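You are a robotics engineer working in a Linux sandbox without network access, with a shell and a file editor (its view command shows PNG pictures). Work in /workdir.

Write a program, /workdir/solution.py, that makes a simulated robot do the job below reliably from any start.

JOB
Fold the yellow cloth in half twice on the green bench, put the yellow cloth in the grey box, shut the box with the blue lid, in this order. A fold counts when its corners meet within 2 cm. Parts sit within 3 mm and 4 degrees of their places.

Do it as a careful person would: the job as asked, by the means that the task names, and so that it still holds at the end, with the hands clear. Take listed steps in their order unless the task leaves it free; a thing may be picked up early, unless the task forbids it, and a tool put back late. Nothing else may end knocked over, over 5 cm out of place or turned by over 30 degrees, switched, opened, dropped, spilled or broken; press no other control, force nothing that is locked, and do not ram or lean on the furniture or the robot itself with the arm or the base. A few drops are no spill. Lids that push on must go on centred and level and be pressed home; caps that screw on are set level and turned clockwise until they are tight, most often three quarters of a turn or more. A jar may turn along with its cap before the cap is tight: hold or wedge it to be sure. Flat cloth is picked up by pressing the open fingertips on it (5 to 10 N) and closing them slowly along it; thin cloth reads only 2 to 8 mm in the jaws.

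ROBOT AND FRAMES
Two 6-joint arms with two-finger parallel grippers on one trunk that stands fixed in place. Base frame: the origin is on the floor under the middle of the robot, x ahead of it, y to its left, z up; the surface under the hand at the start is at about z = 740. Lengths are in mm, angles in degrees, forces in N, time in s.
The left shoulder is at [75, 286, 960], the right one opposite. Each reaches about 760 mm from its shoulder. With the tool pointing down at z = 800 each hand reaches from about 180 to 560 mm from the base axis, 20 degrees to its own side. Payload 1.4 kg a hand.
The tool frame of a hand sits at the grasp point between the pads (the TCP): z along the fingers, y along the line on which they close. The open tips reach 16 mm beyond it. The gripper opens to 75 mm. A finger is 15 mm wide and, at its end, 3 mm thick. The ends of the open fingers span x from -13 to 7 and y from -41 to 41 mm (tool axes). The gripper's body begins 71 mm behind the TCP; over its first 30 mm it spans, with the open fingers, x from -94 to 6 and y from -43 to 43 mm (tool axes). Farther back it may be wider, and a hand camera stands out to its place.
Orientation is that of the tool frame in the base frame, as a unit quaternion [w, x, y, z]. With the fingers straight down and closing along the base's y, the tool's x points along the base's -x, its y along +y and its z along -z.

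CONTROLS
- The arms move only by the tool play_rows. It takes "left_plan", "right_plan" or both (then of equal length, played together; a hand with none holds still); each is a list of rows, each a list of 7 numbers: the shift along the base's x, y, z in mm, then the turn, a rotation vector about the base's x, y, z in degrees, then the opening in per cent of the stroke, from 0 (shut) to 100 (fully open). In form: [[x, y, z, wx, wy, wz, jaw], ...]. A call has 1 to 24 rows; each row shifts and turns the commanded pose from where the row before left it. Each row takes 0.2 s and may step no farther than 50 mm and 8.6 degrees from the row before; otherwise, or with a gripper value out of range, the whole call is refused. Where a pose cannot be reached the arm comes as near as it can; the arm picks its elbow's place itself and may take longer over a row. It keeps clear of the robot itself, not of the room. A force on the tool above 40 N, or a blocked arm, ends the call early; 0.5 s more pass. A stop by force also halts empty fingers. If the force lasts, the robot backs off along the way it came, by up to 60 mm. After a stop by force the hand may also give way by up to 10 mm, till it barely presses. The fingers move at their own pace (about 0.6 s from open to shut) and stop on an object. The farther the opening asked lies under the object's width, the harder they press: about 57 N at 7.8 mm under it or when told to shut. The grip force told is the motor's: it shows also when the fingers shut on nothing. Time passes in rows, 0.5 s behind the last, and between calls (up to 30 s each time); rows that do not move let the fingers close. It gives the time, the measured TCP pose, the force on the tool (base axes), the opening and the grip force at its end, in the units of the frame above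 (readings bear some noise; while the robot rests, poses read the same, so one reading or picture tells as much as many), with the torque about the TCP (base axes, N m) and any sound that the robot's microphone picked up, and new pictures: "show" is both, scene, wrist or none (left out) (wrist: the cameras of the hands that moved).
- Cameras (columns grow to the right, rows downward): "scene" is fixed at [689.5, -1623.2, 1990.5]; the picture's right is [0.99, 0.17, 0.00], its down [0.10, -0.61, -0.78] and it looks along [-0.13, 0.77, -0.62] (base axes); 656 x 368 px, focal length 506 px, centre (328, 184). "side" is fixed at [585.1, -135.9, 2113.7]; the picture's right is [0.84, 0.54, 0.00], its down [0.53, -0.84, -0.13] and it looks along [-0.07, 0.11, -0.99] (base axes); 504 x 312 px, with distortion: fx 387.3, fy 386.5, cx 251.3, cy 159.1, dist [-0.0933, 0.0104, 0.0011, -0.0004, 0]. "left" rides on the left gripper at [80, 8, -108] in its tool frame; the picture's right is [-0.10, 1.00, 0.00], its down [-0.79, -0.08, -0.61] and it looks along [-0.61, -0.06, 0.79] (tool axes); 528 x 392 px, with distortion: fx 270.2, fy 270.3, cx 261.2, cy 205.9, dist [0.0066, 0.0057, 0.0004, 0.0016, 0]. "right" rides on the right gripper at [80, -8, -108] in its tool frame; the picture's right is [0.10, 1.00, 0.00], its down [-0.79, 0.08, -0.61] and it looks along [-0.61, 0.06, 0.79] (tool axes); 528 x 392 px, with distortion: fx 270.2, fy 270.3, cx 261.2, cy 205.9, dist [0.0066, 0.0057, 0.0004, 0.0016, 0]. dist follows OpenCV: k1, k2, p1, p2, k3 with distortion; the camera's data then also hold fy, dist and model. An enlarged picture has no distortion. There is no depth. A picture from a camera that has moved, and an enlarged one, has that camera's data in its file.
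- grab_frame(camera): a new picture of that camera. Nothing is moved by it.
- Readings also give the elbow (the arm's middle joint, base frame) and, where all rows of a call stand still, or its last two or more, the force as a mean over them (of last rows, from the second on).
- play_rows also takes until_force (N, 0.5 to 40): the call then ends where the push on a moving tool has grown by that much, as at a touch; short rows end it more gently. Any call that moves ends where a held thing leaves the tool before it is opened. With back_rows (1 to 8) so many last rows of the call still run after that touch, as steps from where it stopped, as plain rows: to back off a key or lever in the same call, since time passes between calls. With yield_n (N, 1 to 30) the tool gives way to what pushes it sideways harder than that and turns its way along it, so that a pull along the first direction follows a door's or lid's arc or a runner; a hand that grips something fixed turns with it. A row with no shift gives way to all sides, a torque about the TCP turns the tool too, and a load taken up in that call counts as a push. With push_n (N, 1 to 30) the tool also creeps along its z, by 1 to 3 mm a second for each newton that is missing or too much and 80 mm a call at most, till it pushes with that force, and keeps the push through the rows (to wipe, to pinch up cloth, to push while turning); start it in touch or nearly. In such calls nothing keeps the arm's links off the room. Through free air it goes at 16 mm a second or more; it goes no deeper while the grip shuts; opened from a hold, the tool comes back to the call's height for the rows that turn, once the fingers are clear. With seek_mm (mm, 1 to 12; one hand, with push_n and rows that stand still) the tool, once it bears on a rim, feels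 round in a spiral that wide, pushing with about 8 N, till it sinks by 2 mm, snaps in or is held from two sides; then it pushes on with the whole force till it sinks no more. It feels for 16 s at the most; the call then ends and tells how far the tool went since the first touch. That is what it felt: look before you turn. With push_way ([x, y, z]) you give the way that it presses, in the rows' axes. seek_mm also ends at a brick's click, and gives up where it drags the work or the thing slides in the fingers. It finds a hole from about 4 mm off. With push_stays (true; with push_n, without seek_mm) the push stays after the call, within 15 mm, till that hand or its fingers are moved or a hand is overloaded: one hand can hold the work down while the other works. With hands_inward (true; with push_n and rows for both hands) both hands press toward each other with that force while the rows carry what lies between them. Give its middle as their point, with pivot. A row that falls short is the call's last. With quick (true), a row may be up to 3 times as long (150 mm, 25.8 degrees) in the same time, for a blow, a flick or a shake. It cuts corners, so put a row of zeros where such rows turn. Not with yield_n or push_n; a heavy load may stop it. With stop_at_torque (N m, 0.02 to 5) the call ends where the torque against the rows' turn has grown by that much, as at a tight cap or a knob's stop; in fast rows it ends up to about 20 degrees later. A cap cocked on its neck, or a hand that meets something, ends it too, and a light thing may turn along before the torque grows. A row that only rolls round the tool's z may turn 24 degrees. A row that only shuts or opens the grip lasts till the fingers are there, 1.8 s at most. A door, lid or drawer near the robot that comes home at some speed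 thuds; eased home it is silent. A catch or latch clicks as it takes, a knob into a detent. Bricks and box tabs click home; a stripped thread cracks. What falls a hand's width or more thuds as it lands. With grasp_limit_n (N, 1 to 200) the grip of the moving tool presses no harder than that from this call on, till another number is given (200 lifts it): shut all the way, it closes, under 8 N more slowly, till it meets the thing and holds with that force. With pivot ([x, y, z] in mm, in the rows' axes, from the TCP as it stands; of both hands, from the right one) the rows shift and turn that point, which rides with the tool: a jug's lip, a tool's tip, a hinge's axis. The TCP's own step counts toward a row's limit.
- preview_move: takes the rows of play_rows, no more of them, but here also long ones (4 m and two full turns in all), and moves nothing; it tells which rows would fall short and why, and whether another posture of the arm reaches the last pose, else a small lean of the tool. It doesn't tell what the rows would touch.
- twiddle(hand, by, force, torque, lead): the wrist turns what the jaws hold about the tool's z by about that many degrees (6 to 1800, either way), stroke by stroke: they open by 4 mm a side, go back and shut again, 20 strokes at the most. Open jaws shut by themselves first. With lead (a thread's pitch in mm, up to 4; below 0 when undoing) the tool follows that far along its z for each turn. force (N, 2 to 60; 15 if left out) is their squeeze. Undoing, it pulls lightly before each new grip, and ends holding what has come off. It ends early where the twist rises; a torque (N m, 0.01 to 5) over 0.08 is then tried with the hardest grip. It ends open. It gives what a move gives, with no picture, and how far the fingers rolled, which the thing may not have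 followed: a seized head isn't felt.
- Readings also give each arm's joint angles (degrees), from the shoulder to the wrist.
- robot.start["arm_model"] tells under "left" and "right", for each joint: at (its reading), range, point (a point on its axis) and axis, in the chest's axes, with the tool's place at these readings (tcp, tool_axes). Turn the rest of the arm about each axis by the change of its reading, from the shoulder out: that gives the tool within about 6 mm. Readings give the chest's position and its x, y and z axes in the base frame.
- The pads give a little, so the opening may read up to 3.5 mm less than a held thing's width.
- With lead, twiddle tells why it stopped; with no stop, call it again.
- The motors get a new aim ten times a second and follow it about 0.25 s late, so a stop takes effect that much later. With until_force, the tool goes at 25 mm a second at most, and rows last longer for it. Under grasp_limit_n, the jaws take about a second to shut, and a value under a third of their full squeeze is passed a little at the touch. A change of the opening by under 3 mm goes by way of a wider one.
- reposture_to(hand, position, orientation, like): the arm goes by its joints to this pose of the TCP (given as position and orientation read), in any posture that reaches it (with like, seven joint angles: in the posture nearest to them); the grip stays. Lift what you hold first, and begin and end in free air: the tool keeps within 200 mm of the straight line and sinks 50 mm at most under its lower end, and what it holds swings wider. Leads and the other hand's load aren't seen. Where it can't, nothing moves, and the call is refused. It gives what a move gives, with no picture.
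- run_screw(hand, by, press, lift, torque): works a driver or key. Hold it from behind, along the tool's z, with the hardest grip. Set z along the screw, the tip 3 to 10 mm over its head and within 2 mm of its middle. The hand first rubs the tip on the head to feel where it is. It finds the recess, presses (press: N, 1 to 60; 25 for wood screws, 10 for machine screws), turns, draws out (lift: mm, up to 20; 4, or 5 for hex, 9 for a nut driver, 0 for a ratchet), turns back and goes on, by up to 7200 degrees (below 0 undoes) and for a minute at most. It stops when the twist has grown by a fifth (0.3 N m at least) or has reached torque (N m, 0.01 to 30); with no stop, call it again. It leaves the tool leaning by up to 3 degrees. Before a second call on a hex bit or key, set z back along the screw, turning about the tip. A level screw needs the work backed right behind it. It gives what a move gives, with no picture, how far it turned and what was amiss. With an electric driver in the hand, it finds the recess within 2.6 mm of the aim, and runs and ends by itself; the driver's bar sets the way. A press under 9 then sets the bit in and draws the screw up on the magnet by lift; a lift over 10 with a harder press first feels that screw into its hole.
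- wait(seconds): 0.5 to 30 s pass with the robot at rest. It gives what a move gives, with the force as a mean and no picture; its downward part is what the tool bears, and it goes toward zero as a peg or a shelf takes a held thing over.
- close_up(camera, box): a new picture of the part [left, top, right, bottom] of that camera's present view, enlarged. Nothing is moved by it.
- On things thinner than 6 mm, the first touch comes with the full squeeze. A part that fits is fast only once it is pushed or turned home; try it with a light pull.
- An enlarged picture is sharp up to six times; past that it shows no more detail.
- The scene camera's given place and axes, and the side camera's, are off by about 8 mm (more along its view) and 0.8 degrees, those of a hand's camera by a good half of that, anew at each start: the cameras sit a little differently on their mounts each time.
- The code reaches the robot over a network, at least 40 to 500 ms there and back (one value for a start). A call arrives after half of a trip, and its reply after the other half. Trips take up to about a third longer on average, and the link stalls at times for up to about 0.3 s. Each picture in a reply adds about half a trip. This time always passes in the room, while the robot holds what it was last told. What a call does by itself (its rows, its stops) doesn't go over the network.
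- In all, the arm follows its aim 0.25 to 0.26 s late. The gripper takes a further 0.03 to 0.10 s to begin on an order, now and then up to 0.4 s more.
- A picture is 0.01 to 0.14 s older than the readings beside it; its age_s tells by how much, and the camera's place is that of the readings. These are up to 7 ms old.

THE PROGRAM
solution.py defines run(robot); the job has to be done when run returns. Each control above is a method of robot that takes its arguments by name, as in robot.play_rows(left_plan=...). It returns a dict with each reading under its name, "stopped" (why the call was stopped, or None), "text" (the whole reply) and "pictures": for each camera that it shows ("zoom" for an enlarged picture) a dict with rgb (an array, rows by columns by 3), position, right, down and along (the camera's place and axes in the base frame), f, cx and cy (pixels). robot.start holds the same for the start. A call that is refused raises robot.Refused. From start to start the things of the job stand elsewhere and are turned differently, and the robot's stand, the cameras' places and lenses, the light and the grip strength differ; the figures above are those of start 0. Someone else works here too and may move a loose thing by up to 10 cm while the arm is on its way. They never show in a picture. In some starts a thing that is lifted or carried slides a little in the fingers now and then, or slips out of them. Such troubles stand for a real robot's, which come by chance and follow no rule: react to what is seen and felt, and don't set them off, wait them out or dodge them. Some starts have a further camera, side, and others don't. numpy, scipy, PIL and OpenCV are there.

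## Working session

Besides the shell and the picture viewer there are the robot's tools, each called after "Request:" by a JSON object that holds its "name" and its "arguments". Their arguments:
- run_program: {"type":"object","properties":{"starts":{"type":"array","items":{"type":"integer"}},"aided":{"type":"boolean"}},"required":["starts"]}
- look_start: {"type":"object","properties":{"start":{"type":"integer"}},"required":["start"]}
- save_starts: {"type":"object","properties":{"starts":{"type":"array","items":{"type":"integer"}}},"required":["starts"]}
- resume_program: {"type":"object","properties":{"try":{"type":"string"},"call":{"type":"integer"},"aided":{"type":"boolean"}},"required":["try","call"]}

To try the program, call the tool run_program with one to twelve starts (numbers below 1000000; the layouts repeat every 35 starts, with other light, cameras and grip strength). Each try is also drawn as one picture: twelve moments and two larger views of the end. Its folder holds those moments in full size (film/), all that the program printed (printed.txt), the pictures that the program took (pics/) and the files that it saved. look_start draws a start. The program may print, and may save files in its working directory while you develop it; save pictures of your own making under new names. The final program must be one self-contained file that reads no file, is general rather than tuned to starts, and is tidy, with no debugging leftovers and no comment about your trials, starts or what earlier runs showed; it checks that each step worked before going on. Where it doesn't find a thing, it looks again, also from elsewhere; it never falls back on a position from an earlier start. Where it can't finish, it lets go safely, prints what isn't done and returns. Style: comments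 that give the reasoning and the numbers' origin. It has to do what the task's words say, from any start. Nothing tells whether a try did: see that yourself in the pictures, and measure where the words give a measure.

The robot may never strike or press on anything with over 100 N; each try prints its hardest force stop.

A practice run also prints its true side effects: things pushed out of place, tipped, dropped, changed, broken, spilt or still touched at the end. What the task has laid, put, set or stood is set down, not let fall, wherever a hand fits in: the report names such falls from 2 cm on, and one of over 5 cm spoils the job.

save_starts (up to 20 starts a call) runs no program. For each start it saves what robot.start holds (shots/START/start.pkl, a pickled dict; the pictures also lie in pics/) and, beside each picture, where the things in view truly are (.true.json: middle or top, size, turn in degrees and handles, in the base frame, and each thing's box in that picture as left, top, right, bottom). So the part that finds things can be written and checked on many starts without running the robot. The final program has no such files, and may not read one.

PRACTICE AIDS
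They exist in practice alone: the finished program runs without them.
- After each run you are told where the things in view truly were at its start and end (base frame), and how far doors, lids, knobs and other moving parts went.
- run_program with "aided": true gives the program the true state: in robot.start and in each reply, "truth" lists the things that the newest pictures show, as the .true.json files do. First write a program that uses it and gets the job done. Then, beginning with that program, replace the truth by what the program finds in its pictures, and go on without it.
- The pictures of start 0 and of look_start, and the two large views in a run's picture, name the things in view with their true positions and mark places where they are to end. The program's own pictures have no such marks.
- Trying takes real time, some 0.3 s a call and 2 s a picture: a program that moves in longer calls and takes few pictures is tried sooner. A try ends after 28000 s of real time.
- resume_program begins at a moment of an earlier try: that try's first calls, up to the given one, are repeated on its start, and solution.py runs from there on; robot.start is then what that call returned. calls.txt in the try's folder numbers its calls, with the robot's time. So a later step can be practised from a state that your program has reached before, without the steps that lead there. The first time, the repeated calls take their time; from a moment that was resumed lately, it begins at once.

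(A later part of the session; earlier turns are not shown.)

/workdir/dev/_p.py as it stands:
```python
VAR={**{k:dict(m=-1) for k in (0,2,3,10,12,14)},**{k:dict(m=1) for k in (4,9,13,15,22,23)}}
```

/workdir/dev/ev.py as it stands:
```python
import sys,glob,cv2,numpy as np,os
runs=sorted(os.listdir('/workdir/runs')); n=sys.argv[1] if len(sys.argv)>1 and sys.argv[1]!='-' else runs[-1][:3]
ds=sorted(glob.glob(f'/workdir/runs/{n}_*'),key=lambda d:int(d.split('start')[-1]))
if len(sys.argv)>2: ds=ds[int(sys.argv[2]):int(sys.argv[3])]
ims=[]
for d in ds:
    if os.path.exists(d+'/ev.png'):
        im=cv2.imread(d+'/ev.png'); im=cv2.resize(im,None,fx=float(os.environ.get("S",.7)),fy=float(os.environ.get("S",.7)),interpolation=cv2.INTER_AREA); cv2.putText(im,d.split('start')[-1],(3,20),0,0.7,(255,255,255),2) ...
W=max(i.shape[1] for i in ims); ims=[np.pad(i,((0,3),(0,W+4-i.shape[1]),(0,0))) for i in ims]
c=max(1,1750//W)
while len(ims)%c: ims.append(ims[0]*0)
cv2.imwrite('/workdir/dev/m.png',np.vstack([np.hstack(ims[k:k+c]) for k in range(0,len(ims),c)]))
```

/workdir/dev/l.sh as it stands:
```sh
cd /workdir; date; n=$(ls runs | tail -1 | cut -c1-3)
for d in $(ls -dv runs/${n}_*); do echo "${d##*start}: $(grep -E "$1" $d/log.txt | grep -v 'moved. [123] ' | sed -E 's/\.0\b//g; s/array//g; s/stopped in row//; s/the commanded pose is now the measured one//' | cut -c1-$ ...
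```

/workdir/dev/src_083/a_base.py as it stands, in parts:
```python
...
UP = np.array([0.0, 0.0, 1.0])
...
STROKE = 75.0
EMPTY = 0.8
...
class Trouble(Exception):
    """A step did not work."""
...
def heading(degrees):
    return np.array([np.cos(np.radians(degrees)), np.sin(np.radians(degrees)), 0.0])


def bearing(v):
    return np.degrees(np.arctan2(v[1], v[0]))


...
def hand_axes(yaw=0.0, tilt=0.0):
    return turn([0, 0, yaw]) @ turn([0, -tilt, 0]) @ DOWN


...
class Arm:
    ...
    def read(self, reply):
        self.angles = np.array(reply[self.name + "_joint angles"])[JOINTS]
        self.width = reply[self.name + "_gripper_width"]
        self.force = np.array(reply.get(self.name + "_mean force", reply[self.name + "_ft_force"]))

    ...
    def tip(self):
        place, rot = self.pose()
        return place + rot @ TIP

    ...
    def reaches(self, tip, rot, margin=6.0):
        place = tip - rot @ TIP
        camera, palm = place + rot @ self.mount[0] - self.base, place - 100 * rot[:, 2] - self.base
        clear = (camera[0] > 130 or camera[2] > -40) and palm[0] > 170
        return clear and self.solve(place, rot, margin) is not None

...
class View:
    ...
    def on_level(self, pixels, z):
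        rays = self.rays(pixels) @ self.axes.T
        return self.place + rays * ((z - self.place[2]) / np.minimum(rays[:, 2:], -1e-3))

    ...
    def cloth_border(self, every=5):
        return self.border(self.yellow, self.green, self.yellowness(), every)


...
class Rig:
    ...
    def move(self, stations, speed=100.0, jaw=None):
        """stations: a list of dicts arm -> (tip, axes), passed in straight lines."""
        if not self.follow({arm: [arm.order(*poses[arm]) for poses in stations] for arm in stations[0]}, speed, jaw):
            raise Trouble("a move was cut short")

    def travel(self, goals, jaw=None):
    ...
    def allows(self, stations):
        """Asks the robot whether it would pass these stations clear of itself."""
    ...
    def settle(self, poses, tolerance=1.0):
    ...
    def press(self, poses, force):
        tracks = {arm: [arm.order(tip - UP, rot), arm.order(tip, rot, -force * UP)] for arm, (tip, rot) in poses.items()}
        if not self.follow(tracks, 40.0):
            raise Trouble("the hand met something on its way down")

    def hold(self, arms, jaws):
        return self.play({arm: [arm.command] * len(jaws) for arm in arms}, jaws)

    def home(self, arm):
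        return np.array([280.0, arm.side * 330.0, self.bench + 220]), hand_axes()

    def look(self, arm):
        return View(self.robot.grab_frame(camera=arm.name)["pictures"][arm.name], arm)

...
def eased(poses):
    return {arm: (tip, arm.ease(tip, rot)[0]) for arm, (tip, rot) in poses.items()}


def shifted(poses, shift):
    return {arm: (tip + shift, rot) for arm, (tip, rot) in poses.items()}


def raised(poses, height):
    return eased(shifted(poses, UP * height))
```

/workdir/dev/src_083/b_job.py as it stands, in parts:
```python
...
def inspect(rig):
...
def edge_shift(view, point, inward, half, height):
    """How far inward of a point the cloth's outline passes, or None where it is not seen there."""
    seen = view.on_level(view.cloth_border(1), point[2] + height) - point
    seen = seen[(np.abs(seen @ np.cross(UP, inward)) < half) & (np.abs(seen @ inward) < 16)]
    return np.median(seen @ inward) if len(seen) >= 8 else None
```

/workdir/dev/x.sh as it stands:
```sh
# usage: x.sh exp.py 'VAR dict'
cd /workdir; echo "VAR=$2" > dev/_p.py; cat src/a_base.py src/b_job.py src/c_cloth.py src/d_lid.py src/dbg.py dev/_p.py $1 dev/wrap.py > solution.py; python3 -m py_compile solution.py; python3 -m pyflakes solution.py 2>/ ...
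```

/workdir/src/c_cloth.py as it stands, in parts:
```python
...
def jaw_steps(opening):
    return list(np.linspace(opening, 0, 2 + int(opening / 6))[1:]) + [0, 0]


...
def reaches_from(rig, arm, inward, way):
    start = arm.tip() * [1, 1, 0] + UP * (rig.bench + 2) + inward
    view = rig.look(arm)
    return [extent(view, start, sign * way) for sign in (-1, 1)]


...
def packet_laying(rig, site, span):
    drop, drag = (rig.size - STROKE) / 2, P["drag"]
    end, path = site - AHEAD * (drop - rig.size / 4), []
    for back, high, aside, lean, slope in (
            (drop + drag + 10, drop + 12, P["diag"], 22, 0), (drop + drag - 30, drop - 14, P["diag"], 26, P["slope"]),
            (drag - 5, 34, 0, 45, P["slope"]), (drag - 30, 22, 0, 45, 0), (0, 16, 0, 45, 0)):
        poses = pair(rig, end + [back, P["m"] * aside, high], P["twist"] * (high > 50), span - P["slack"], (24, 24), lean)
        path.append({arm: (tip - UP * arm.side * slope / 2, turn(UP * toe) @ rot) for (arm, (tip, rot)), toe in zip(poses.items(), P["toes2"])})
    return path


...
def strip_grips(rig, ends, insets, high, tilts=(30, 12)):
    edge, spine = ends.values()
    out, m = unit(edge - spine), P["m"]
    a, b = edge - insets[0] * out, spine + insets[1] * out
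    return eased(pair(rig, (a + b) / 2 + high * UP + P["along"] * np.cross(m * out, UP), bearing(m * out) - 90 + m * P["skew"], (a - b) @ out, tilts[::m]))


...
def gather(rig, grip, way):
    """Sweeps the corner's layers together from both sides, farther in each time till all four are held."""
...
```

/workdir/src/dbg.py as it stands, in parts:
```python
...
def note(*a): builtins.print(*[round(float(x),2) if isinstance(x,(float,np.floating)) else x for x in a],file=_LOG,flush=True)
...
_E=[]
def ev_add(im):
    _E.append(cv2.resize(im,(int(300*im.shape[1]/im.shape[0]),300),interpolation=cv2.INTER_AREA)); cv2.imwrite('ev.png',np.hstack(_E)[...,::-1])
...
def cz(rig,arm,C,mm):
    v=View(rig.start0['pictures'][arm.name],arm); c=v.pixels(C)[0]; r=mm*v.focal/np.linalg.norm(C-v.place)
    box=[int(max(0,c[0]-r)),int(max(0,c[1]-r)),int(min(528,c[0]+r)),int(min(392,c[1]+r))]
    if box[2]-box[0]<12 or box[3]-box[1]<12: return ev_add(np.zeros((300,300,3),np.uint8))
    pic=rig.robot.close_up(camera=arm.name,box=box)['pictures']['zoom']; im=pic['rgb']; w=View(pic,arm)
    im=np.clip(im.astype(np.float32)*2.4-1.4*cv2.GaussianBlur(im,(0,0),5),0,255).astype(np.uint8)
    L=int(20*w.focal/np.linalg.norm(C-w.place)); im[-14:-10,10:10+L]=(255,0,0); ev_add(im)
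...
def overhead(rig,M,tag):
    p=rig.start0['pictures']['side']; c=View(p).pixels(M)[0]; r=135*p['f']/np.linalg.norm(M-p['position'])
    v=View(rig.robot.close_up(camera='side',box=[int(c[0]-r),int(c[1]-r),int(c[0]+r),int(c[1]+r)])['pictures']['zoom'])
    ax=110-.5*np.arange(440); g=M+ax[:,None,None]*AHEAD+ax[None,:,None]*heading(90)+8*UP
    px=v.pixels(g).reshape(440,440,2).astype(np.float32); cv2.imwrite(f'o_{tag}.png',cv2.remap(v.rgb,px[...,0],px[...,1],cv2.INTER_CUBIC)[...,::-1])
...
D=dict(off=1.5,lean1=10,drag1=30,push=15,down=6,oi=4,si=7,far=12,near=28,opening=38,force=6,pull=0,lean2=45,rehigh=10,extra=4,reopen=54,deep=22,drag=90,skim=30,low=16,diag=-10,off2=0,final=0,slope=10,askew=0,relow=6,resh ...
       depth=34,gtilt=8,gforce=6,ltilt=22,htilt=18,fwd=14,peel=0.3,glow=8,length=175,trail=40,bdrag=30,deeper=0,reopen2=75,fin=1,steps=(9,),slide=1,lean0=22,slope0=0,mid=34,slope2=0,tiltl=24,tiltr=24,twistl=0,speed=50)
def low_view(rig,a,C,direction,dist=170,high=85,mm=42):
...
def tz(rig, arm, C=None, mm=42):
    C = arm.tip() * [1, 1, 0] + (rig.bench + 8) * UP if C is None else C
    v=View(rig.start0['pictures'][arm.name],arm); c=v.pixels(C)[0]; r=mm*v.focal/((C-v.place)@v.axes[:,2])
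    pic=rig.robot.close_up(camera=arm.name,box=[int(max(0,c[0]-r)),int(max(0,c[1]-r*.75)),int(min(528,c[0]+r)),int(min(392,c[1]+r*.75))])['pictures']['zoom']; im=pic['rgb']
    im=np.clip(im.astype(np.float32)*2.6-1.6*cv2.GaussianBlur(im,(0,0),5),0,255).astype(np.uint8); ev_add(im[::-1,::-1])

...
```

View /workdir/dev/m.png

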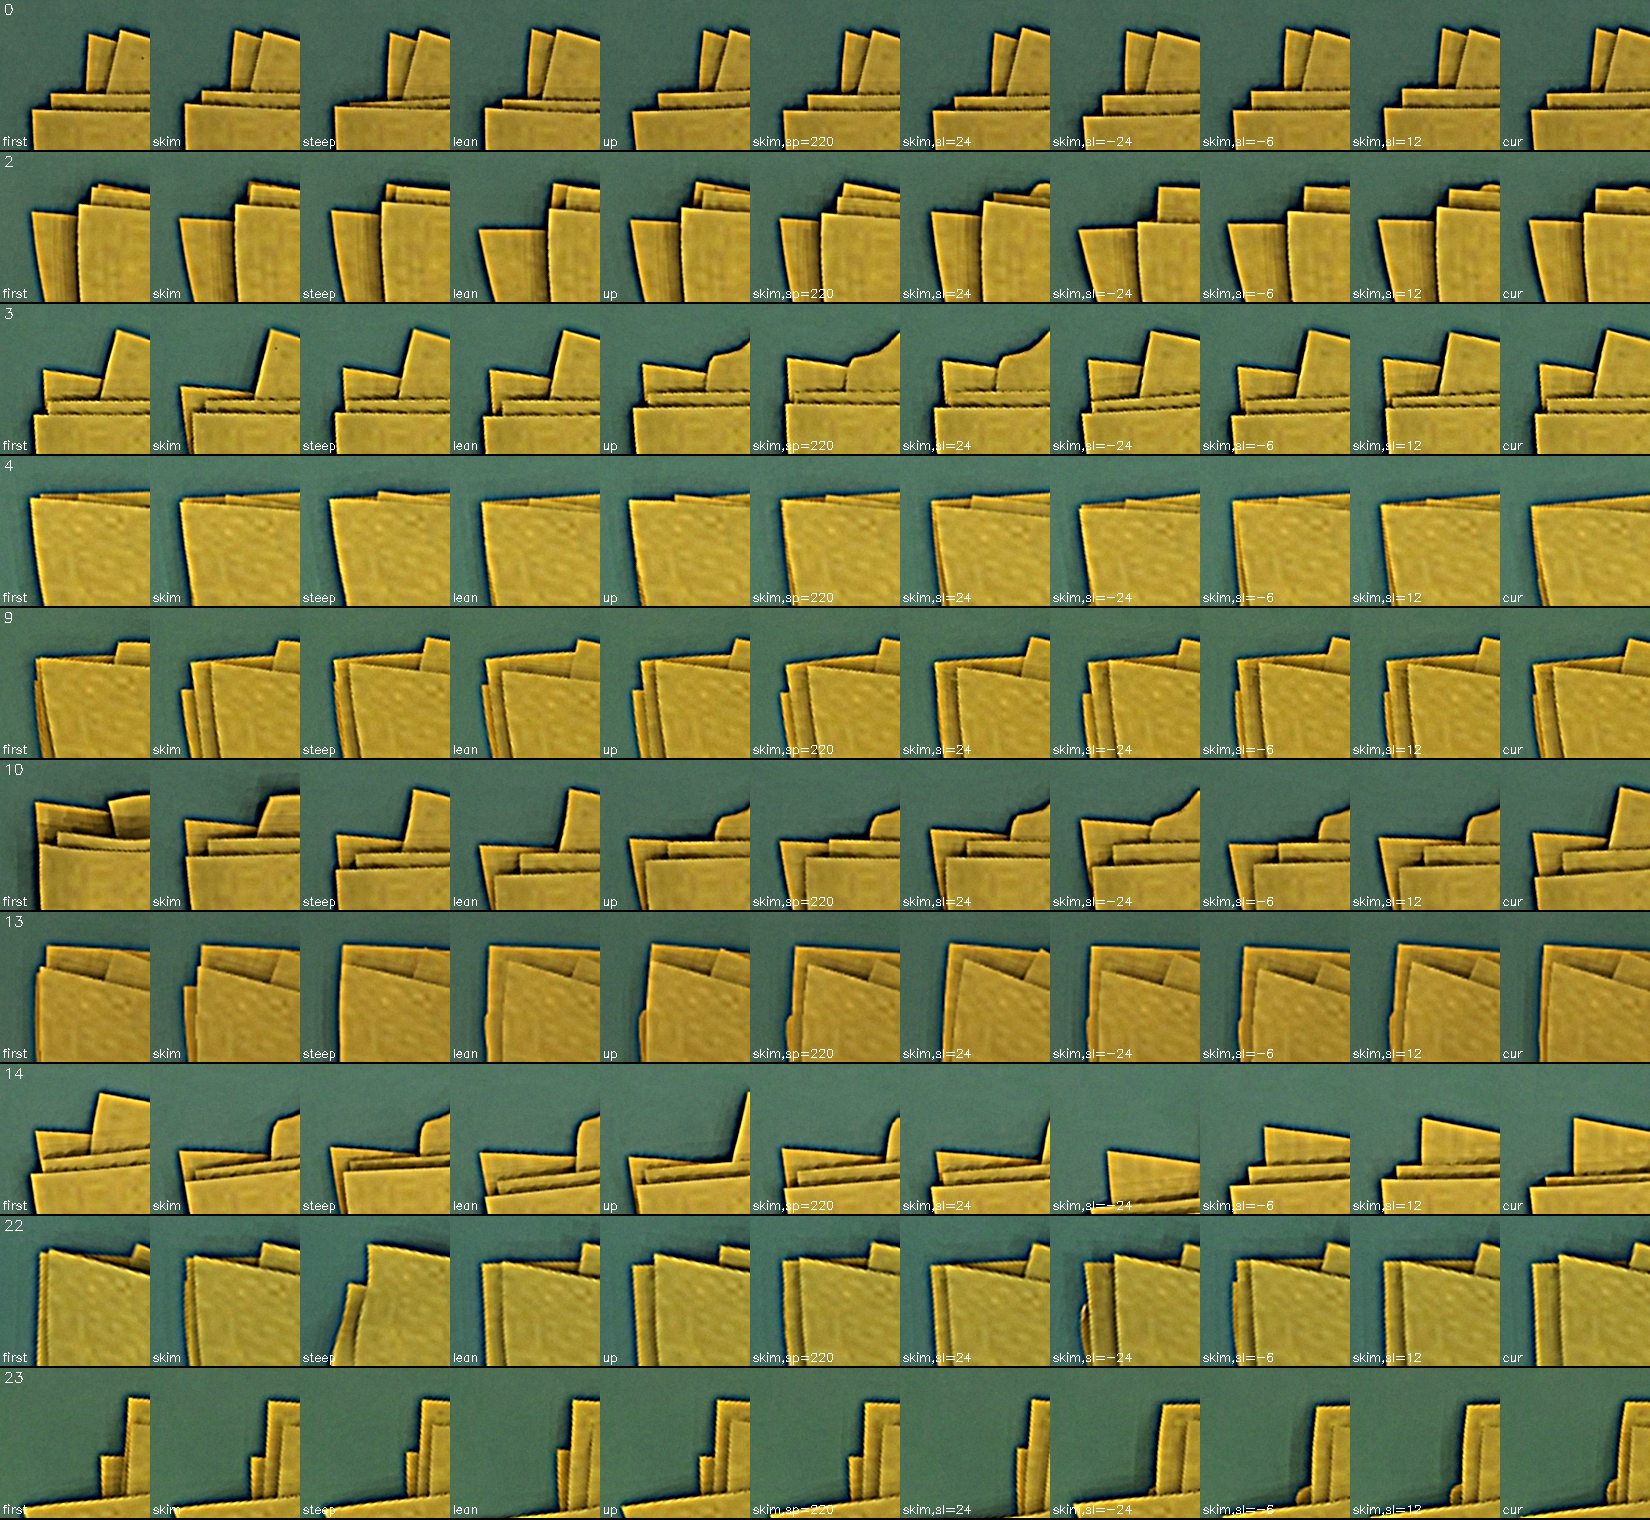

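```bash
cd /workdir && cp dev/e.py dev/e35.py && python3 - <<'E'
p='src/c_cloth.py'; s=open(p).read()
s=s.replace('drop, drag = (rig.size - STROKE) / 2, P["drag"]','drop, drag = (rig.size - P["open2"]) / 2, P["drag"]')
open(p,'w').write(s)
open('src/dbg.py','a').write("D.update(open2=75)\n")
E
cat > dev/e.py <<'E'
def let_go(rig): raise Done
D.update(only2=1,diag=0,along=0,open2=40,ex=10,i=6,si=7,force=6,low=0,near=30,drag=70)
_fs=fold_sheet
def fold_sheet(rig,sheet):
    P['offs']=(0.5-P['ex']/2,-1-P['ex']/2); _fs(rig,sheet)
def pinch_strip(rig, ends, out):
    left, right = ends; T=(P['near'],12)
    near = strip_grips(rig, ends, (-6, -4), 26,T)
    rig.move([near], 80, P['open2'])
    rig.settle(near, 2)
    for arm, inward in zip(ends, (-out, out)):
        shift = edge_shift(rig.look(arm), ends[arm], inward, 25, 1)
        note("edge again", arm.name, shift)
        if shift is None:
            raise Trouble("the cloth has been moved")
        ends[arm] = ends[arm] + shift * inward
    grips = strip_grips(rig, ends, (P["i"], P["si"]), 1,T)
    rig.move([shifted(grips, 9 * UP)], 60)
    rig.settle(shifted(grips, 9 * UP))
    rig.press(grips, P["force"])
    tz(rig, left, ends[left] + 4 * UP, 32)
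    rig.hold(rig.arms, jaw_steps(P['open2']))
    tz(rig, left, left.tip() + 5 * out+4*UP, 32); tz(rig,right,right.tip()+4*UP,32)
    flaps = [length for a,d in ((left,-30),(right,30)) for length in reaches_from(rig, a, d * out, np.cross(P["m"] * out, UP))]
    note("extents", flaps, left.width, right.width)
    left.trim = np.zeros(6); right.trim=np.zeros(6)
    if min(left.width,right.width)<EMPTY: raise Trouble('missed')
    rig.move([grips], 40)
    return grips
E
bash dev/x.sh dev/e.py "{**{k:dict(ex=8,i=5) for k in (0,1,2)},**{k:dict(ex=12,i=6) for k in (3,4,7)},**{k:dict(ex=12,i=8) for k in (8,9,10)},**{k:dict(ex=16,i=8) for k in (12,13,14)}}"
```

```text
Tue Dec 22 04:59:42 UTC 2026
```

Request:
{"name": "run_program", "arguments": {"starts": [0,1,2,3,4,7,8,9,10,12,13,14], "aided": true}}

```text
start 0: the program ran to its end; ended at 117 s after 77 calls; force stops 0; side effects: none; picture: runs/086_start0/film.png
truly, at the start (base frame, mm): yellow cloth middle [379.0, -26.0, 741.0]; green bench top [549.0, 0.0, 740.0], turned -90.0 degrees; box top [400.0, -320.0, 744.0], turned -90.0 degrees; blue lid middle [392.0, 344.0, 758.0], turned -119.0 degrees; grey box middle [400.0, -320.0, 762.0], turned -90.0 degrees
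truly, at the end (base frame, mm): yellow cloth middle [417.0, 4.0, 746.0]; green bench top [549.0, 0.0, 740.0], turned -90.0 degrees; box top [400.0, -320.0, 744.0], turned -90.0 degrees; blue lid middle [392.0, 344.0, 758.0], turned -119.0 degrees; grey box middle [400.0, -320.0, 762.0], turned -90.0 degrees

start 1: the program ran to its end; ended at 123 s after 84 calls; force stops 0; side effects: none; picture: runs/086_start1/film.png
truly, at the start (base frame, mm): yellow cloth middle [479.0, -72.0, 741.0]; green bench top [599.0, -50.0, 740.0], turned -90.0 degrees; box top [450.0, -370.0, 744.0], turned -90.0 degrees; blue lid middle [436.0, 246.0, 758.0], turned 1.0 degrees; grey box middle [450.0, -370.0, 762.0], turned -90.0 degrees
truly, at the end (base frame, mm): yellow cloth middle [445.0, -32.0, 749.0]; green bench top [599.0, -50.0, 740.0], turned -90.0 degrees; box top [450.0, -370.0, 744.0], turned -90.0 degrees; blue lid middle [436.0, 246.0, 758.0], turned 1.0 degrees; grey box middle [450.0, -370.0, 762.0], turned -90.0 degrees

start 2: the program ran to its end; ended at 109 s after 79 calls; force stops 0; side effects: none; picture: runs/086_start2/film.png
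truly, at the start (base frame, mm): yellow cloth middle [447.0, -26.0, 741.0]; green bench top [549.0, -50.0, 740.0], turned -90.0 degrees; box top [400.0, -370.0, 744.0], turned -90.0 degrees; blue lid middle [412.0, 326.0, 758.0], turned -103.0 degrees; grey box middle [400.0, -370.0, 762.0], turned -90.0 degrees
truly, at the end (base frame, mm): yellow cloth middle [456.0, -49.0, 751.0]; green bench top [549.0, -50.0, 740.0], turned -90.0 degrees; box top [400.0, -370.0, 744.0], turned -90.0 degrees; blue lid middle [412.0, 326.0, 758.0], turned -103.0 degrees; grey box middle [400.0, -370.0, 762.0], turned -90.0 degrees

start 3: the program ran to its end; ended at 131 s after 81 calls; force stops 0; side effects: none; picture: runs/086_start3/film.png
truly, at the start (base frame, mm): yellow cloth middle [392.0, 21.0, 741.0]; green bench top [549.0, 0.0, 740.0], turned -90.0 degrees; box top [400.0, -320.0, 744.0], turned -90.0 degrees; blue lid middle [432.0, 356.0, 758.0], turned 54.0 degrees; grey box middle [400.0, -320.0, 762.0], turned -90.0 degrees
truly, at the end (base frame, mm): yellow cloth middle [439.0, 9.0, 747.0]; green bench top [549.0, 0.0, 740.0], turned -90.0 degrees; box top [400.0, -320.0, 744.0], turned -90.0 degrees; blue lid middle [432.0, 356.0, 758.0], turned 54.0 degrees; grey box middle [400.0, -320.0, 762.0], turned -90.0 degrees

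start 4: the program ran to its end; ended at 81 s after 66 calls; force stops 0; side effects: gc cloth is still touched; picture: runs/086_start4/film.png
truly, at the start (base frame, mm): yellow cloth middle [375.0, 2.0, 741.0]; green bench top [549.0, 0.0, 740.0], turned -90.0 degrees; box top [400.0, -320.0, 744.0], turned -90.0 degrees; blue lid middle [519.0, 420.0, 758.0], turned 106.0 degrees; grey box middle [400.0, -320.0, 762.0], turned -90.0 degrees
truly, at the end (base frame, mm): yellow cloth middle [399.0, 33.0, 744.0]; green bench top [549.0, 0.0, 740.0], turned -90.0 degrees; box top [400.0, -320.0, 744.0], turned -90.0 degrees; blue lid middle [519.0, 420.0, 758.0], turned 106.0 degrees; grey box middle [400.0, -320.0, 762.0], turned -90.0 degrees
fold: missed

start 7: the program ran to its end; ended at 151 s after 80 calls; force stops 0; side effects: none; picture: runs/086_start7/film.png
truly, at the start (base frame, mm): yellow cloth middle [515.0, -38.0, 741.0]; green bench top [649.0, -50.0, 740.0], turned -90.0 degrees; box top [500.0, -370.0, 744.0], turned -90.0 degrees; blue lid middle [479.0, 251.0, 758.0], turned -159.0 degrees; grey box middle [500.0, -370.0, 762.0], turned -90.0 degrees
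truly, at the end (base frame, mm): yellow cloth middle [462.0, -22.0, 748.0]; green bench top [649.0, -50.0, 740.0], turned -90.0 degrees; box top [500.0, -370.0, 744.0], turned -90.0 degrees; blue lid middle [479.0, 251.0, 758.0], turned -159.0 degrees; grey box middle [500.0, -370.0, 762.0], turned -90.0 degrees

start 8: the program ran to its end; ended at 112 s after 79 calls; force stops 0; side effects: none; picture: runs/086_start8/film.png
truly, at the start (base frame, mm): yellow cloth middle [514.0, -42.0, 741.0]; green bench top [649.0, -50.0, 740.0], turned -90.0 degrees; box top [500.0, -370.0, 744.0], turned -90.0 degrees; blue lid middle [570.0, 317.0, 758.0], turned 94.0 degrees; grey box middle [500.0, -370.0, 762.0], turned -90.0 degrees
truly, at the end (base frame, mm): yellow cloth middle [463.0, -31.0, 747.0]; green bench top [649.0, -50.0, 740.0], turned -90.0 degrees; box top [500.0, -370.0, 744.0], turned -90.0 degrees; blue lid middle [570.0, 317.0, 758.0], turned 94.0 degrees; grey box middle [500.0, -370.0, 762.0], turned -90.0 degrees

start 9: the program ran to its end; ended at 113 s after 80 calls; force stops 0; side effects: none; picture: runs/086_start9/film.png
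truly, at the start (base frame, mm): yellow cloth middle [396.0, -46.0, 741.0]; green bench top [549.0, 0.0, 740.0], turned -90.0 degrees; box top [400.0, -320.0, 744.0], turned -90.0 degrees; blue lid middle [459.0, 301.0, 758.0], turned -161.0 degrees; grey box middle [400.0, -320.0, 762.0], turned -90.0 degrees
truly, at the end (base frame, mm): yellow cloth middle [445.0, -4.0, 746.0]; green bench top [549.0, 0.0, 740.0], turned -90.0 degrees; box top [400.0, -320.0, 744.0], turned -90.0 degrees; blue lid middle [459.0, 301.0, 758.0], turned -161.0 degrees; grey box middle [400.0, -320.0, 762.0], turned -90.0 degrees

start 10: the program ran to its end; ended at 139 s after 82 calls; force stops 0; side effects: none; picture: runs/086_start10/film.png
truly, at the start (base frame, mm): yellow cloth middle [380.0, -56.0, 741.0]; green bench top [549.0, -50.0, 740.0], turned -90.0 degrees; box top [400.0, -370.0, 744.0], turned -90.0 degrees; blue lid middle [454.0, 301.0, 758.0], turned 178.0 degrees; grey box middle [400.0, -370.0, 762.0], turned -90.0 degrees
truly, at the end (base frame, mm): yellow cloth middle [444.0, -30.0, 749.0]; green bench top [549.0, -50.0, 740.0], turned -90.0 degrees; box top [400.0, -370.0, 744.0], turned -90.0 degrees; blue lid middle [454.0, 301.0, 758.0], turned 178.0 degrees; grey box middle [400.0, -370.0, 762.0], turned -90.0 degrees

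start 12: the program ran to its end; ended at 114 s after 82 calls; force stops 0; side effects: none; picture: runs/086_start12/film.png
truly, at the start (base frame, mm): yellow cloth middle [458.0, -19.0, 741.0]; green bench top [599.0, 0.0, 740.0], turned -90.0 degrees; box top [450.0, -320.0, 744.0], turned -90.0 degrees; blue lid middle [472.0, 371.0, 758.0], turned 111.0 degrees; grey box middle [450.0, -320.0, 762.0], turned -90.0 degrees
truly, at the end (base frame, mm): yellow cloth middle [451.0, -5.0, 747.0]; green bench top [599.0, 0.0, 740.0], turned -90.0 degrees; box top [450.0, -320.0, 744.0], turned -90.0 degrees; blue lid middle [472.0, 371.0, 758.0], turned 111.0 degrees; grey box middle [450.0, -320.0, 762.0], turned -90.0 degrees

start 13: the program ran to its end; ended at 79 s after 56 calls; force stops 0; side effects: none; picture: runs/086_start13/film.png
truly, at the start (base frame, mm): yellow cloth middle [426.0, -17.0, 741.0]; green bench top [599.0, 0.0, 740.0], turned -90.0 degrees; box top [450.0, -320.0, 744.0], turned -90.0 degrees; blue lid middle [504.0, 355.0, 758.0], turned 124.0 degrees; grey box middle [450.0, -320.0, 762.0], turned -90.0 degrees
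truly, at the end (base frame, mm): yellow cloth middle [408.0, 14.0, 744.0]; green bench top [599.0, 0.0, 740.0], turned -90.0 degrees; box top [450.0, -320.0, 744.0], turned -90.0 degrees; blue lid middle [504.0, 355.0, 758.0], turned 124.0 degrees; grey box middle [450.0, -320.0, 762.0], turned -90.0 degrees
fold: the cloth has been moved

start 14: the program ran to its end; ended at 114 s after 85 calls; force stops 0; side effects: none; picture: runs/086_start14/film.png
truly, at the start (base frame, mm): yellow cloth middle [416.0, -40.0, 741.0]; green bench top [549.0, -50.0, 740.0], turned -90.0 degrees; box top [400.0, -370.0, 744.0], turned -90.0 degrees; blue lid middle [440.0, 389.0, 758.0], turned -97.0 degrees; grey box middle [400.0, -370.0, 762.0], turned -90.0 degrees
truly, at the end (base frame, mm): yellow cloth middle [416.0, -13.0, 751.0]; green bench top [549.0, -50.0, 740.0], turned -90.0 degrees; box top [400.0, -370.0, 744.0], turned -90.0 degrees; blue lid middle [440.0, 389.0, 758.0], turned -97.0 degrees; grey box middle [400.0, -370.0, 762.0], turned -90.0 degrees
```

```bash
cd /workdir && W=110 bash dev/l.sh 'TROUBLE|^extent|VAR|STOP|SKIP'; S=.5 python3 dev/ev.py -
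```

```text
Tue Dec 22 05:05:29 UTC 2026
0: VAR {'ex': 8, 'i': 5}|extent [107, 130, 130, 130] [1.8, 1.4]|extents [131, 142, 129, None] 2.2 1.5|
1: VAR {'ex': 8, 'i': 5}|extent [107, 129, 130, 130] [2.4, 1.6]|STOPPED 84.8 [' 5 (right hand): the held thing left the tool; '] [13.3, 14.4]|extents [134, 135, 133, 135] 2 6|
2: VAR {'ex': 8, 'i': 5}|extent [127, 127, 129, 125] [1.7, 1.8]|extents [137, 140, 139, None] 2 1.8|
3: VAR {'ex': 12, 'i': 6}|extent [107, None, 127, 131] [1.9, 1.4]|STOPPED 91 [' 6 (right hand): the held thing left the tool; '] [5.1, 5.4]|extents [138, 130, 148, 137] 2 2.4|
4: VAR {'ex': 12, 'i': 6}|extent [129, 130, 126, 125] [1.8, 2]|extents [129, 132, 154, None] 2.2 0|TROUBLE fold missed|
7: VAR {'ex': 12, 'i': 6}|extent [107, 129, 125, 126] [1.9, 1.9]|extents [137, 133, 137, 134] 2.2 6.6|
8: VAR {'ex': 12, 'i': 8}|extent [103, 125, 128, None] [1.7, 1.7]|extents [143, 125, 133, 132] 3.7 3.1|
9: VAR {'ex': 12, 'i': 8}|extent [109, 144, 130, None] [2.2, 2.5]|extents [135, 152, 136, None] 2 2|
10: VAR {'ex': 12, 'i': 8}|extent [107, None, 126, 128] [1.8, 1.9]|extents [134, 141, 140, None] 2.1 1.9|
12: VAR {'ex': 16, 'i': 8}|STOPPED 42.2 [' 6 (left hand): the held thing left the tool; '] [4.3, 5.7]|extent [106, None, 127, 125] [1.5, 1.8]|extents [134, 143, 136, 131] 1.8 2.8|
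13: VAR {'ex': 16, 'i': 8}|STOPPED 45.7 [' 6 (left hand): the held thing left the tool; '] [5.2, 4.8]|extent [105, 142, 125, 125] [1.7, 1.8]|TROUBLE fold the cloth has been moved|
14: VAR {'ex': 16, 'i': 8}|STOPPED 41.9 [' 4 (right hand): the held thing left the tool; '] [16.6, 16.7]|extent [106, None, 117, 127] [1.4, 2]|STOPPED 81.8 [' 6 (right hand): the held thing left the tool; '] [6.2, 6.3]|extents [144, 136, 135, 147] 1.8 3.1|
```

View /workdir/dev/m.png

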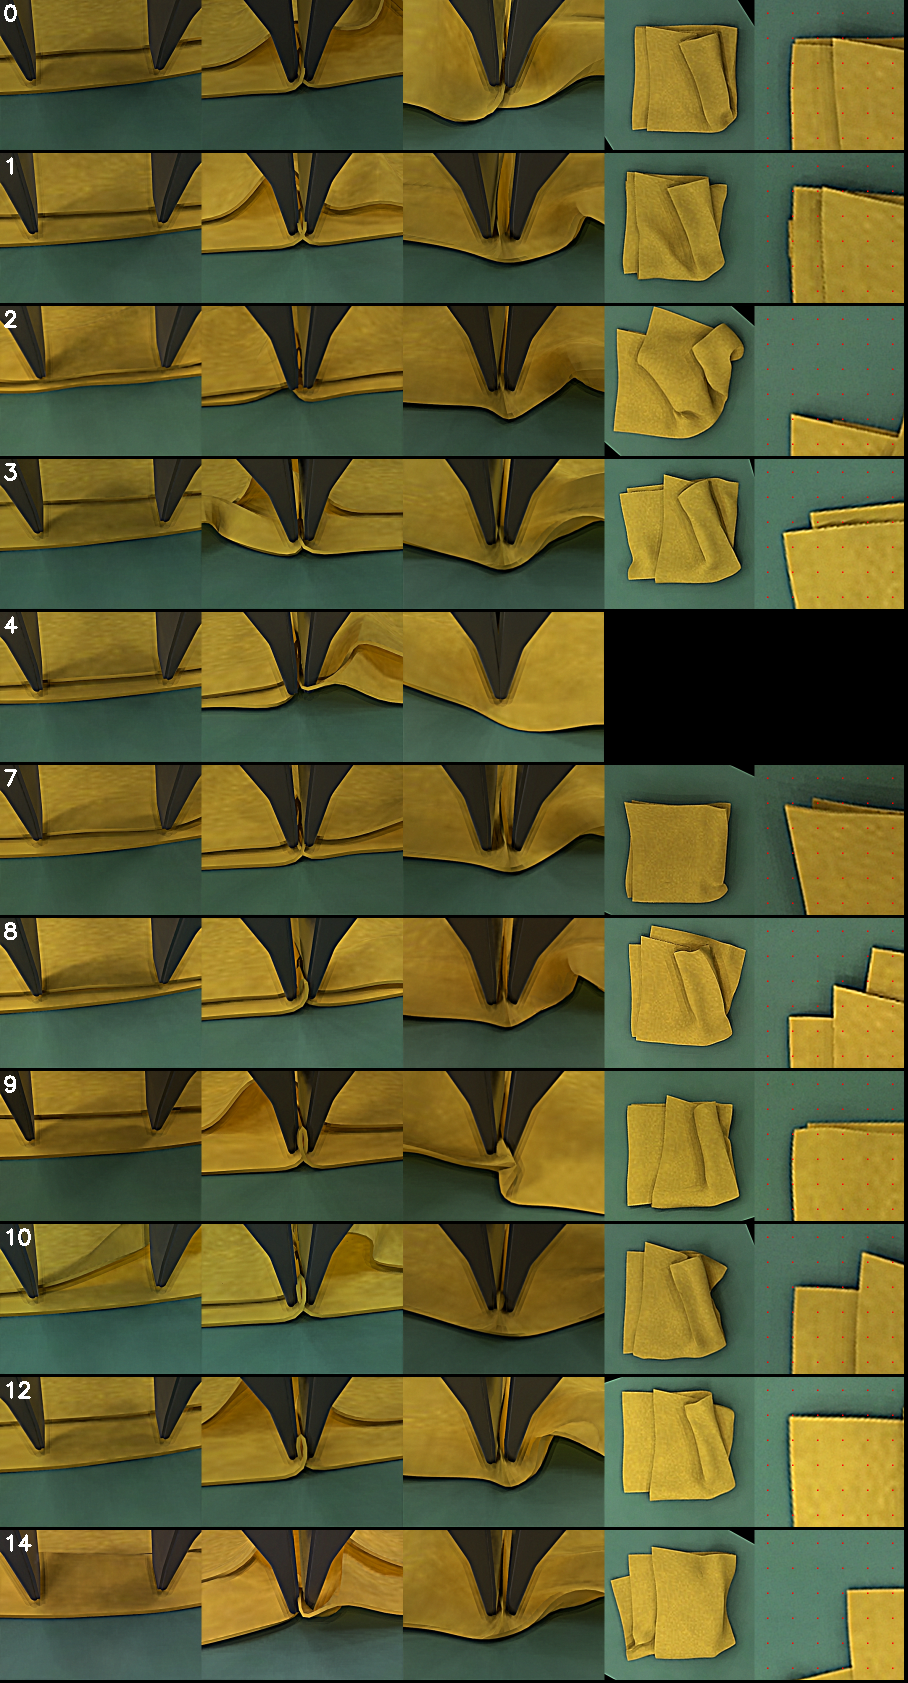

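```bash
cd /workdir && cat dev/e33.py | head -40; for n in 076 078 079; do echo $n; for d in $(ls -dv runs/${n}_*); do echo "${d##*start}: $(grep -E 'VAR|^extents|TROUBLE' $d/log.txt | cut -c1-90 | tr '\n' '|')"; done; done; S=.45 python3 dev/ev.py 078
```

```text
def let_go(rig): raise Done
def pinch_strip(rig, ends, out):
    left, right, opening = rig.left, rig.right, P["opening"]
    near = strip_grips(rig, ends, (-6, -4), 26)
    rig.move([near], 80)
    rig.settle(near, 2)
    for arm in rig.arms:
        shift = edge_shift(rig.look(arm), ends[arm], -arm.side * out, opening / 2 + 8, 1)
        if shift is None: note('TROUBLE no edge', arm.name); snap(rig, arm, 'noedge'); continue
        ends[arm] = ends[arm] - arm.side * shift * out
    spine = {right: strip_grips(rig, ends, (0, P["si"]), 1)[right]}
    rig.move([shifted(spine, 9 * UP)], 80, P['o_r']); rig.settle(shifted(spine, 9 * UP))
    rig.press(spine, P['force']); rig.hold([right], jaw_steps(P['o_r'])); right.trim = np.zeros(6)
    rig.move([spine, {right: strip_grips(rig, ends, (0, P['si'] + P['s']), P['h'], (28, 22))[right]}], 40)
    edge = {left: strip_grips(rig, ends, (P['i'], P['si']), 1, (30, 22))[left]}
    rig.hold([left], [P['o_l']]); tz(rig, left, ends[left] + 8 * UP)
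    rig.move([shifted(edge, 25 * UP), shifted(edge, 9 * UP)], 60); rig.settle(shifted(edge, 9 * UP), 1.5)
    rig.press(edge, P['f']); rig.hold([left], jaw_steps(P['o_l'])); left.trim = np.zeros(6); tz(rig, left, left.tip() + 15 * out)
    inset = edge_shift(rig.look(left), left.tip() * [1, 1, 0] + rig.bench * UP + 10 * out, -out, 30, 1)
    inset = 12 if inset is None else 10 - inset
    note("extents", reaches_from(rig, left, -30 * out, np.cross(out, UP)), left.width, right.width, inset)
    span = np.linalg.norm(ends[left] - ends[right]) - P['si'] - inset - P['loose']
    grips = strip_grips(rig, ends, (P['i'], np.linalg.norm(ends[left] - ends[right]) - P['i'] - span), 1, (30, 22))
    rig.move([edge], 40); rig.move([shifted(grips, 30 * UP)], 40); tz(rig, left, left.tip() + 15 * out - 15 * UP)
    return grips
def packet_laying(rig, site, span):
    drop, drag = (rig.size - P['o_r']) / 2, P["drag"]
    end, path = site - AHEAD * (drop - rig.size / 4), []
    for back, high, aside, lean, slope in (
            (drop + drag + 10, drop + 12, P["diag"], 22, 0), (drop + drag - 30, drop - 14, P["diag"], 26, P["slope"]),
            (drag - 5, 34, 0, 45, P["slope"]), (drag - 30, 22, 0, 45, 0), (0, 16, 0, 45, 0)):
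        poses = pair(rig, end + [back, aside, high], 0, span, (24, 24), lean)
        path.append({arm: (tip - UP * arm.side * slope / 2, turn(UP * toe) @ rot) for (arm, (tip, rot)), toe in zip(poses.items(), P["toes2"])})
    return path
_carry = carry
def carry(rig, stations, speed):
    if len(stations) == 4 and len(stations[0]) == 2 and abs(np.linalg.norm(stations[0][rig.left][0] - stations[0][rig.right][0]) - 130) < 30 and stations[0][rig.left][0][2] < rig.bench + 20: stations = stations[1:]
    _carry(rig, stations, speed)
D.update(o_r=75,h=45,s=12,i=26,o_l=52,f=4,loose=0,only2=1,slope=3)
076
0: VAR {}|extents [125.0, 123.0] 3.5 1.8|
1: VAR {}|extents [133.0, 122.0] 3.3 1.7|
2: VAR {'s': 12}|extents [131.0, 123.0] 4.1 1.8|
3: VAR {'s': 12}|extents [124.0, 124.0] 3.3 1.9|
4: VAR {'o_r': 56}|extents [134.0, 116.0] 2.8 3.3|
5: VAR {'o_r': 56}|extents [117.0, 123.0] 2.3 3.4|
7: VAR {'o_r': 56, 's': 12}|extents [140.0, 113.0] 3.0 2.9|
8: VAR {'o_r': 56, 's': 12}|TROUBLE crash TypeError("unsupported operand type(s) for *: 'int' and 'NoneType'") ['run:1|
9: VAR {'o_r': 75}|extents [119.0, 116.0] 3.7 3.0|
10: VAR {'o_r': 75}|extents [119.0, 111.0] 4.4 3.6|
11: VAR {'o_r': 75, 's': 12}|extents [122.0, 117.0] 5.3 3.4|
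12: VAR {'o_r': 75, 's': 12}|extents [118.0, 116.0] 6.4 3.5|
078
0: VAR {}|extents [110.0, 102.0] 3.8 3.3 1.92|
1: VAR {'o_l': 66}|extents [106.0, 101.0] 9.9 3.5 5.79|
2: VAR {'diag': 0, 'h': 35}|extents [117.0, 117.0] 3.8 3.2 -3.21|
3: VAR {'o_l': 66}|extents [104.0, 115.0] 4.1 3.3 3.56|
4: VAR {}|extents [116.0, 102.0] 9.2 3.1 6.07|
5: VAR {'o_l': 66}|extents [107.0, 100.0] 3.7 2.7 -2.23|
7: VAR {'diag': 0, 'h': 35}|extents [105.0, 107.0] 6.4 3.0 14.95|
8: VAR {'o_l': 66}|extents [110.0, 103.0] 3.6 7.5 10.74|
9: VAR {}|extents [107.0, 110.0] 3.5 2.6 10.22|
10: VAR {'diag': 0, 'h': 35}|extents [115.0, 131.0] 7.8 3.2 4.33|
11: VAR {}|extents [136.0, 131.0] 0.3 4.7 12|TROUBLE fold the cloth slipped out of the fingers|
12: VAR {'diag': 0, 'h': 35}|extents [118.0, 113.0] 3.4 3.1 12|
079
0: VAR {}|extents [117.0, 117.0] 4.1 2.8|
1: VAR {'h': 40}|extents [118.0, 122.0] 3.6 3.5|
2: VAR {'o_l': 45, 'h': 40, 'slope': -8}|extents [142.0, 135.0] 1.8 2.6|
3: VAR {'h': 40}|extents [120.0, 115.0] 4.6 4.6|
4: VAR {}|extents [124.0, 120.0] 6.9 3.0|
5: VAR {'h': 40}|extents [119.0, 113.0] 3.7 2.8|
7: VAR {'o_l': 45, 'h': 40, 'slope': -8}|extents [140.0, 125.0] 8.8 2.9|
8: VAR {'h': 40}|extents [114.0, 108.0] 3.7 3.3|
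9: VAR {}|extents [120.0, 116.0] 4.5 3.5|
10: VAR {'o_l': 45, 'h': 40, 'slope': -8}|extents [129.0, 130.0] 2.2 3.3|
11: VAR {}|extents [122.0, 118.0] 6.2 3.3|
12: VAR {'o_l': 45, 'h': 40, 'slope': -8}|extents [135.0, 135.0] 2.3 4.1|
```

View /workdir/dev/m.png

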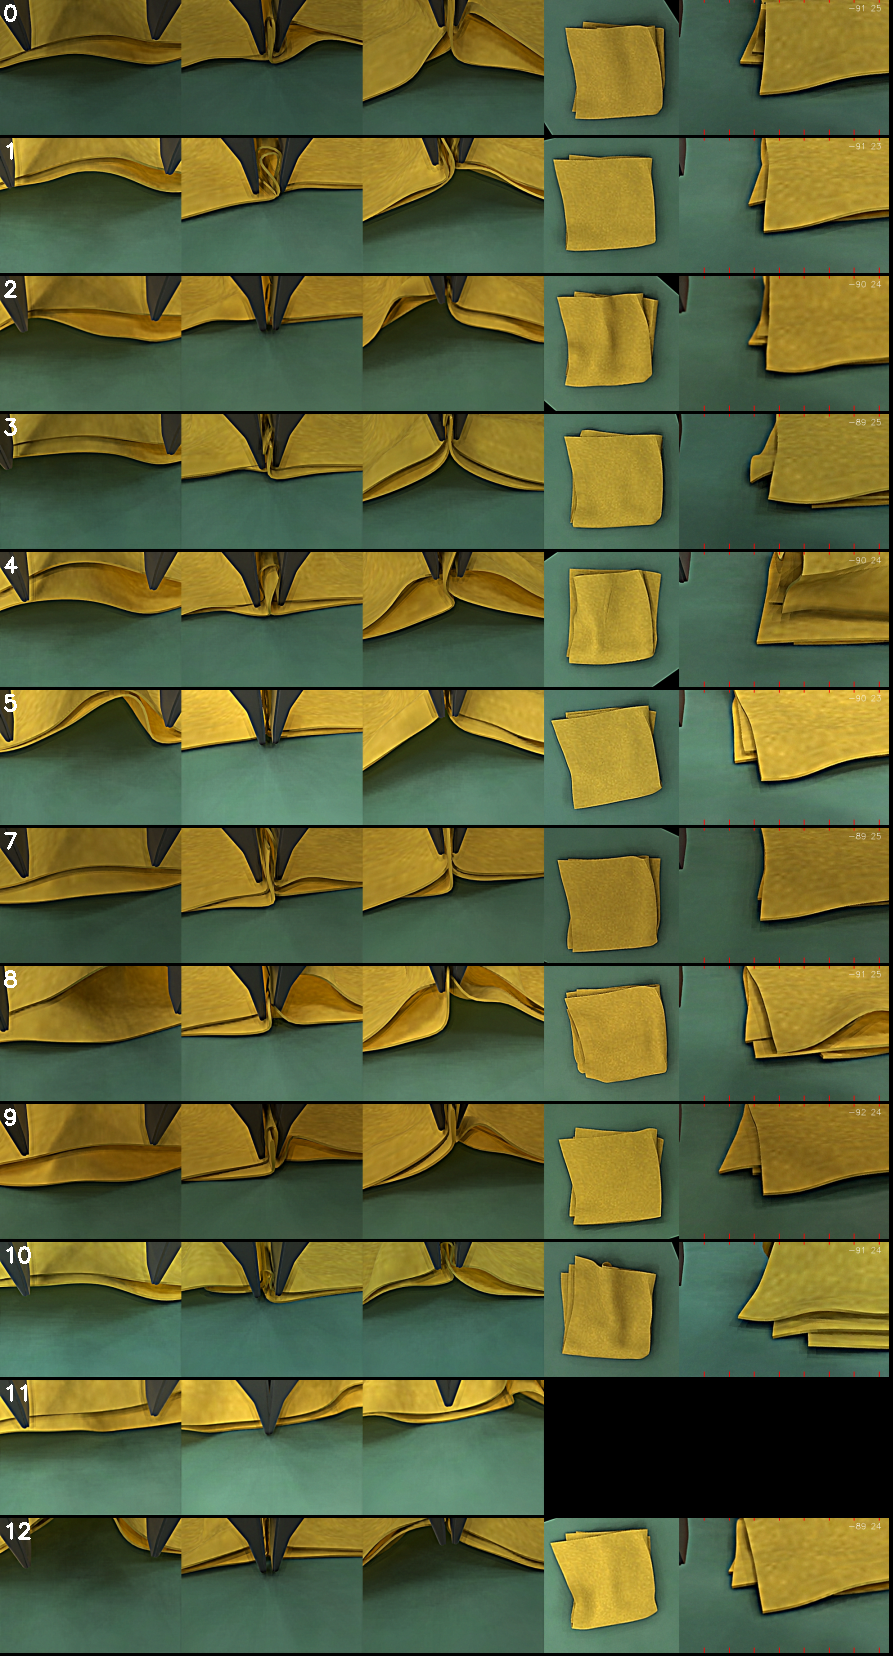

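```bash
cd /workdir && cp dev/e.py dev/e36.py && cat > dev/e.py <<'E'
def let_go(rig): raise Done
D.update(diag=0,along=0,low=0,axis=45,gd=40,drag=70)
def tz(*a,**k): pass
def side_look(rig,C,way,mm=45):
    a=rig.left
    for yaw,tilt,d,h in [(way-90-k,t,d,h) for k in (35,25,15,0) for t in (40,30,20) for d,h in((95,30),(115,30),(115,50))]:
        g={a:(C*[1,1,0]+UP*(rig.bench+h)-d*heading(yaw),hand_axes(yaw,tilt))}
        if a.reaches(*g[a],4) and rig.allows([raised(g,40),g]): break
    else: note('no side view'); return
    note('side',yaw-way,tilt,d,h)
    rig.travel(raised(g,40),75); rig.move([g],80); rig.hold([a],[75]); cz(rig,a,C,mm); _E[-1]=_E[-1][:]; rig.move([raised(g,60)],80); rig.travel({a:rig.home(a)})
def find_grip(rig, packet):
    arm = rig.right
    k = int(np.argmax((packet.corners - packet.middle) @ heading(45)))
    way = bearing(packet.normals[k] + packet.normals[k - 1])
    above = {arm: (packet.corners[k] - 28 * heading(way) + 35 * UP, hand_axes(way, 8))}
    rig.travel({**raised(above, 35), rig.left: rig.home(rig.left)}, STROKE)
    rig.move([eased(above)], 70)
    rig.settle(eased(above), 2)
    view=rig.look(arm); corner=packet.corners[k]
    seen = view.on_level(view.cloth_border(1), corner[2] + 4) - corner
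    seen = seen[np.linalg.norm(seen, axis=1) < 85]
    way += P['axis']-45
    along,cross=seen@heading(way),seen@heading(way+90)
    tip=np.percentile(along,99.5); band=np.abs(along-(tip-P['gd']))<5
    note('corner',way,tip,cross[along>tip-2].mean(),cross[band].min() if band.any() else None,cross[band].max() if band.any() else None)
    mid=cross[along>tip-2].mean()-P['gd']*np.tan(np.radians(45-P['axis']))*0.8-3
    return corner+(tip-P['gd'])*heading(way)+mid*heading(way+90), way
def stow(rig):
    a=rig.right; packet=inspect(rig); grip,way=find_grip(rig,packet); P.update(steps=(0,),ez=1)
    grips=gather(rig,grip,way)
    up={a:(grip+50*UP-12*heading(way),grips[a][1])}
    rig.move([up],60); side_look(rig,grip+38*UP+5*heading(way),way); note('gather lifted',a.width)
    rig.move([shifted(grips,15*UP),shifted(grips,3*UP)],50)
    rig.hold([a], [8, 16, 24, 32, 40, 40]); rig.move([raised(grips, 40), raised(grips, 80)], 60); rig.travel({a:rig.home(a)})
    overhead(rig,packet.middle,'q'); im=cv2.imread('o_q.png')[...,::-1]; ev_add(np.clip(im*3.-2.*cv2.GaussianBlur(im,(0,0),3),0,255).astype(np.uint8))
    low_view(rig,rig.left,grip+25*heading(way),way-125,150,80,32)
    raise Done
E
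bash dev/x.sh dev/e.py "{**{k:dict(gd=34,axis=45) for k in (1,2,3)},**{k:dict(gd=42,axis=45) for k in (4,8,9)},**{k:dict(gd=32,axis=35) for k in (10,12,13)},**{k:dict(gd=40,axis=35) for k in (14,22,23)}}"
```

```text
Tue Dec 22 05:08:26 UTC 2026
```

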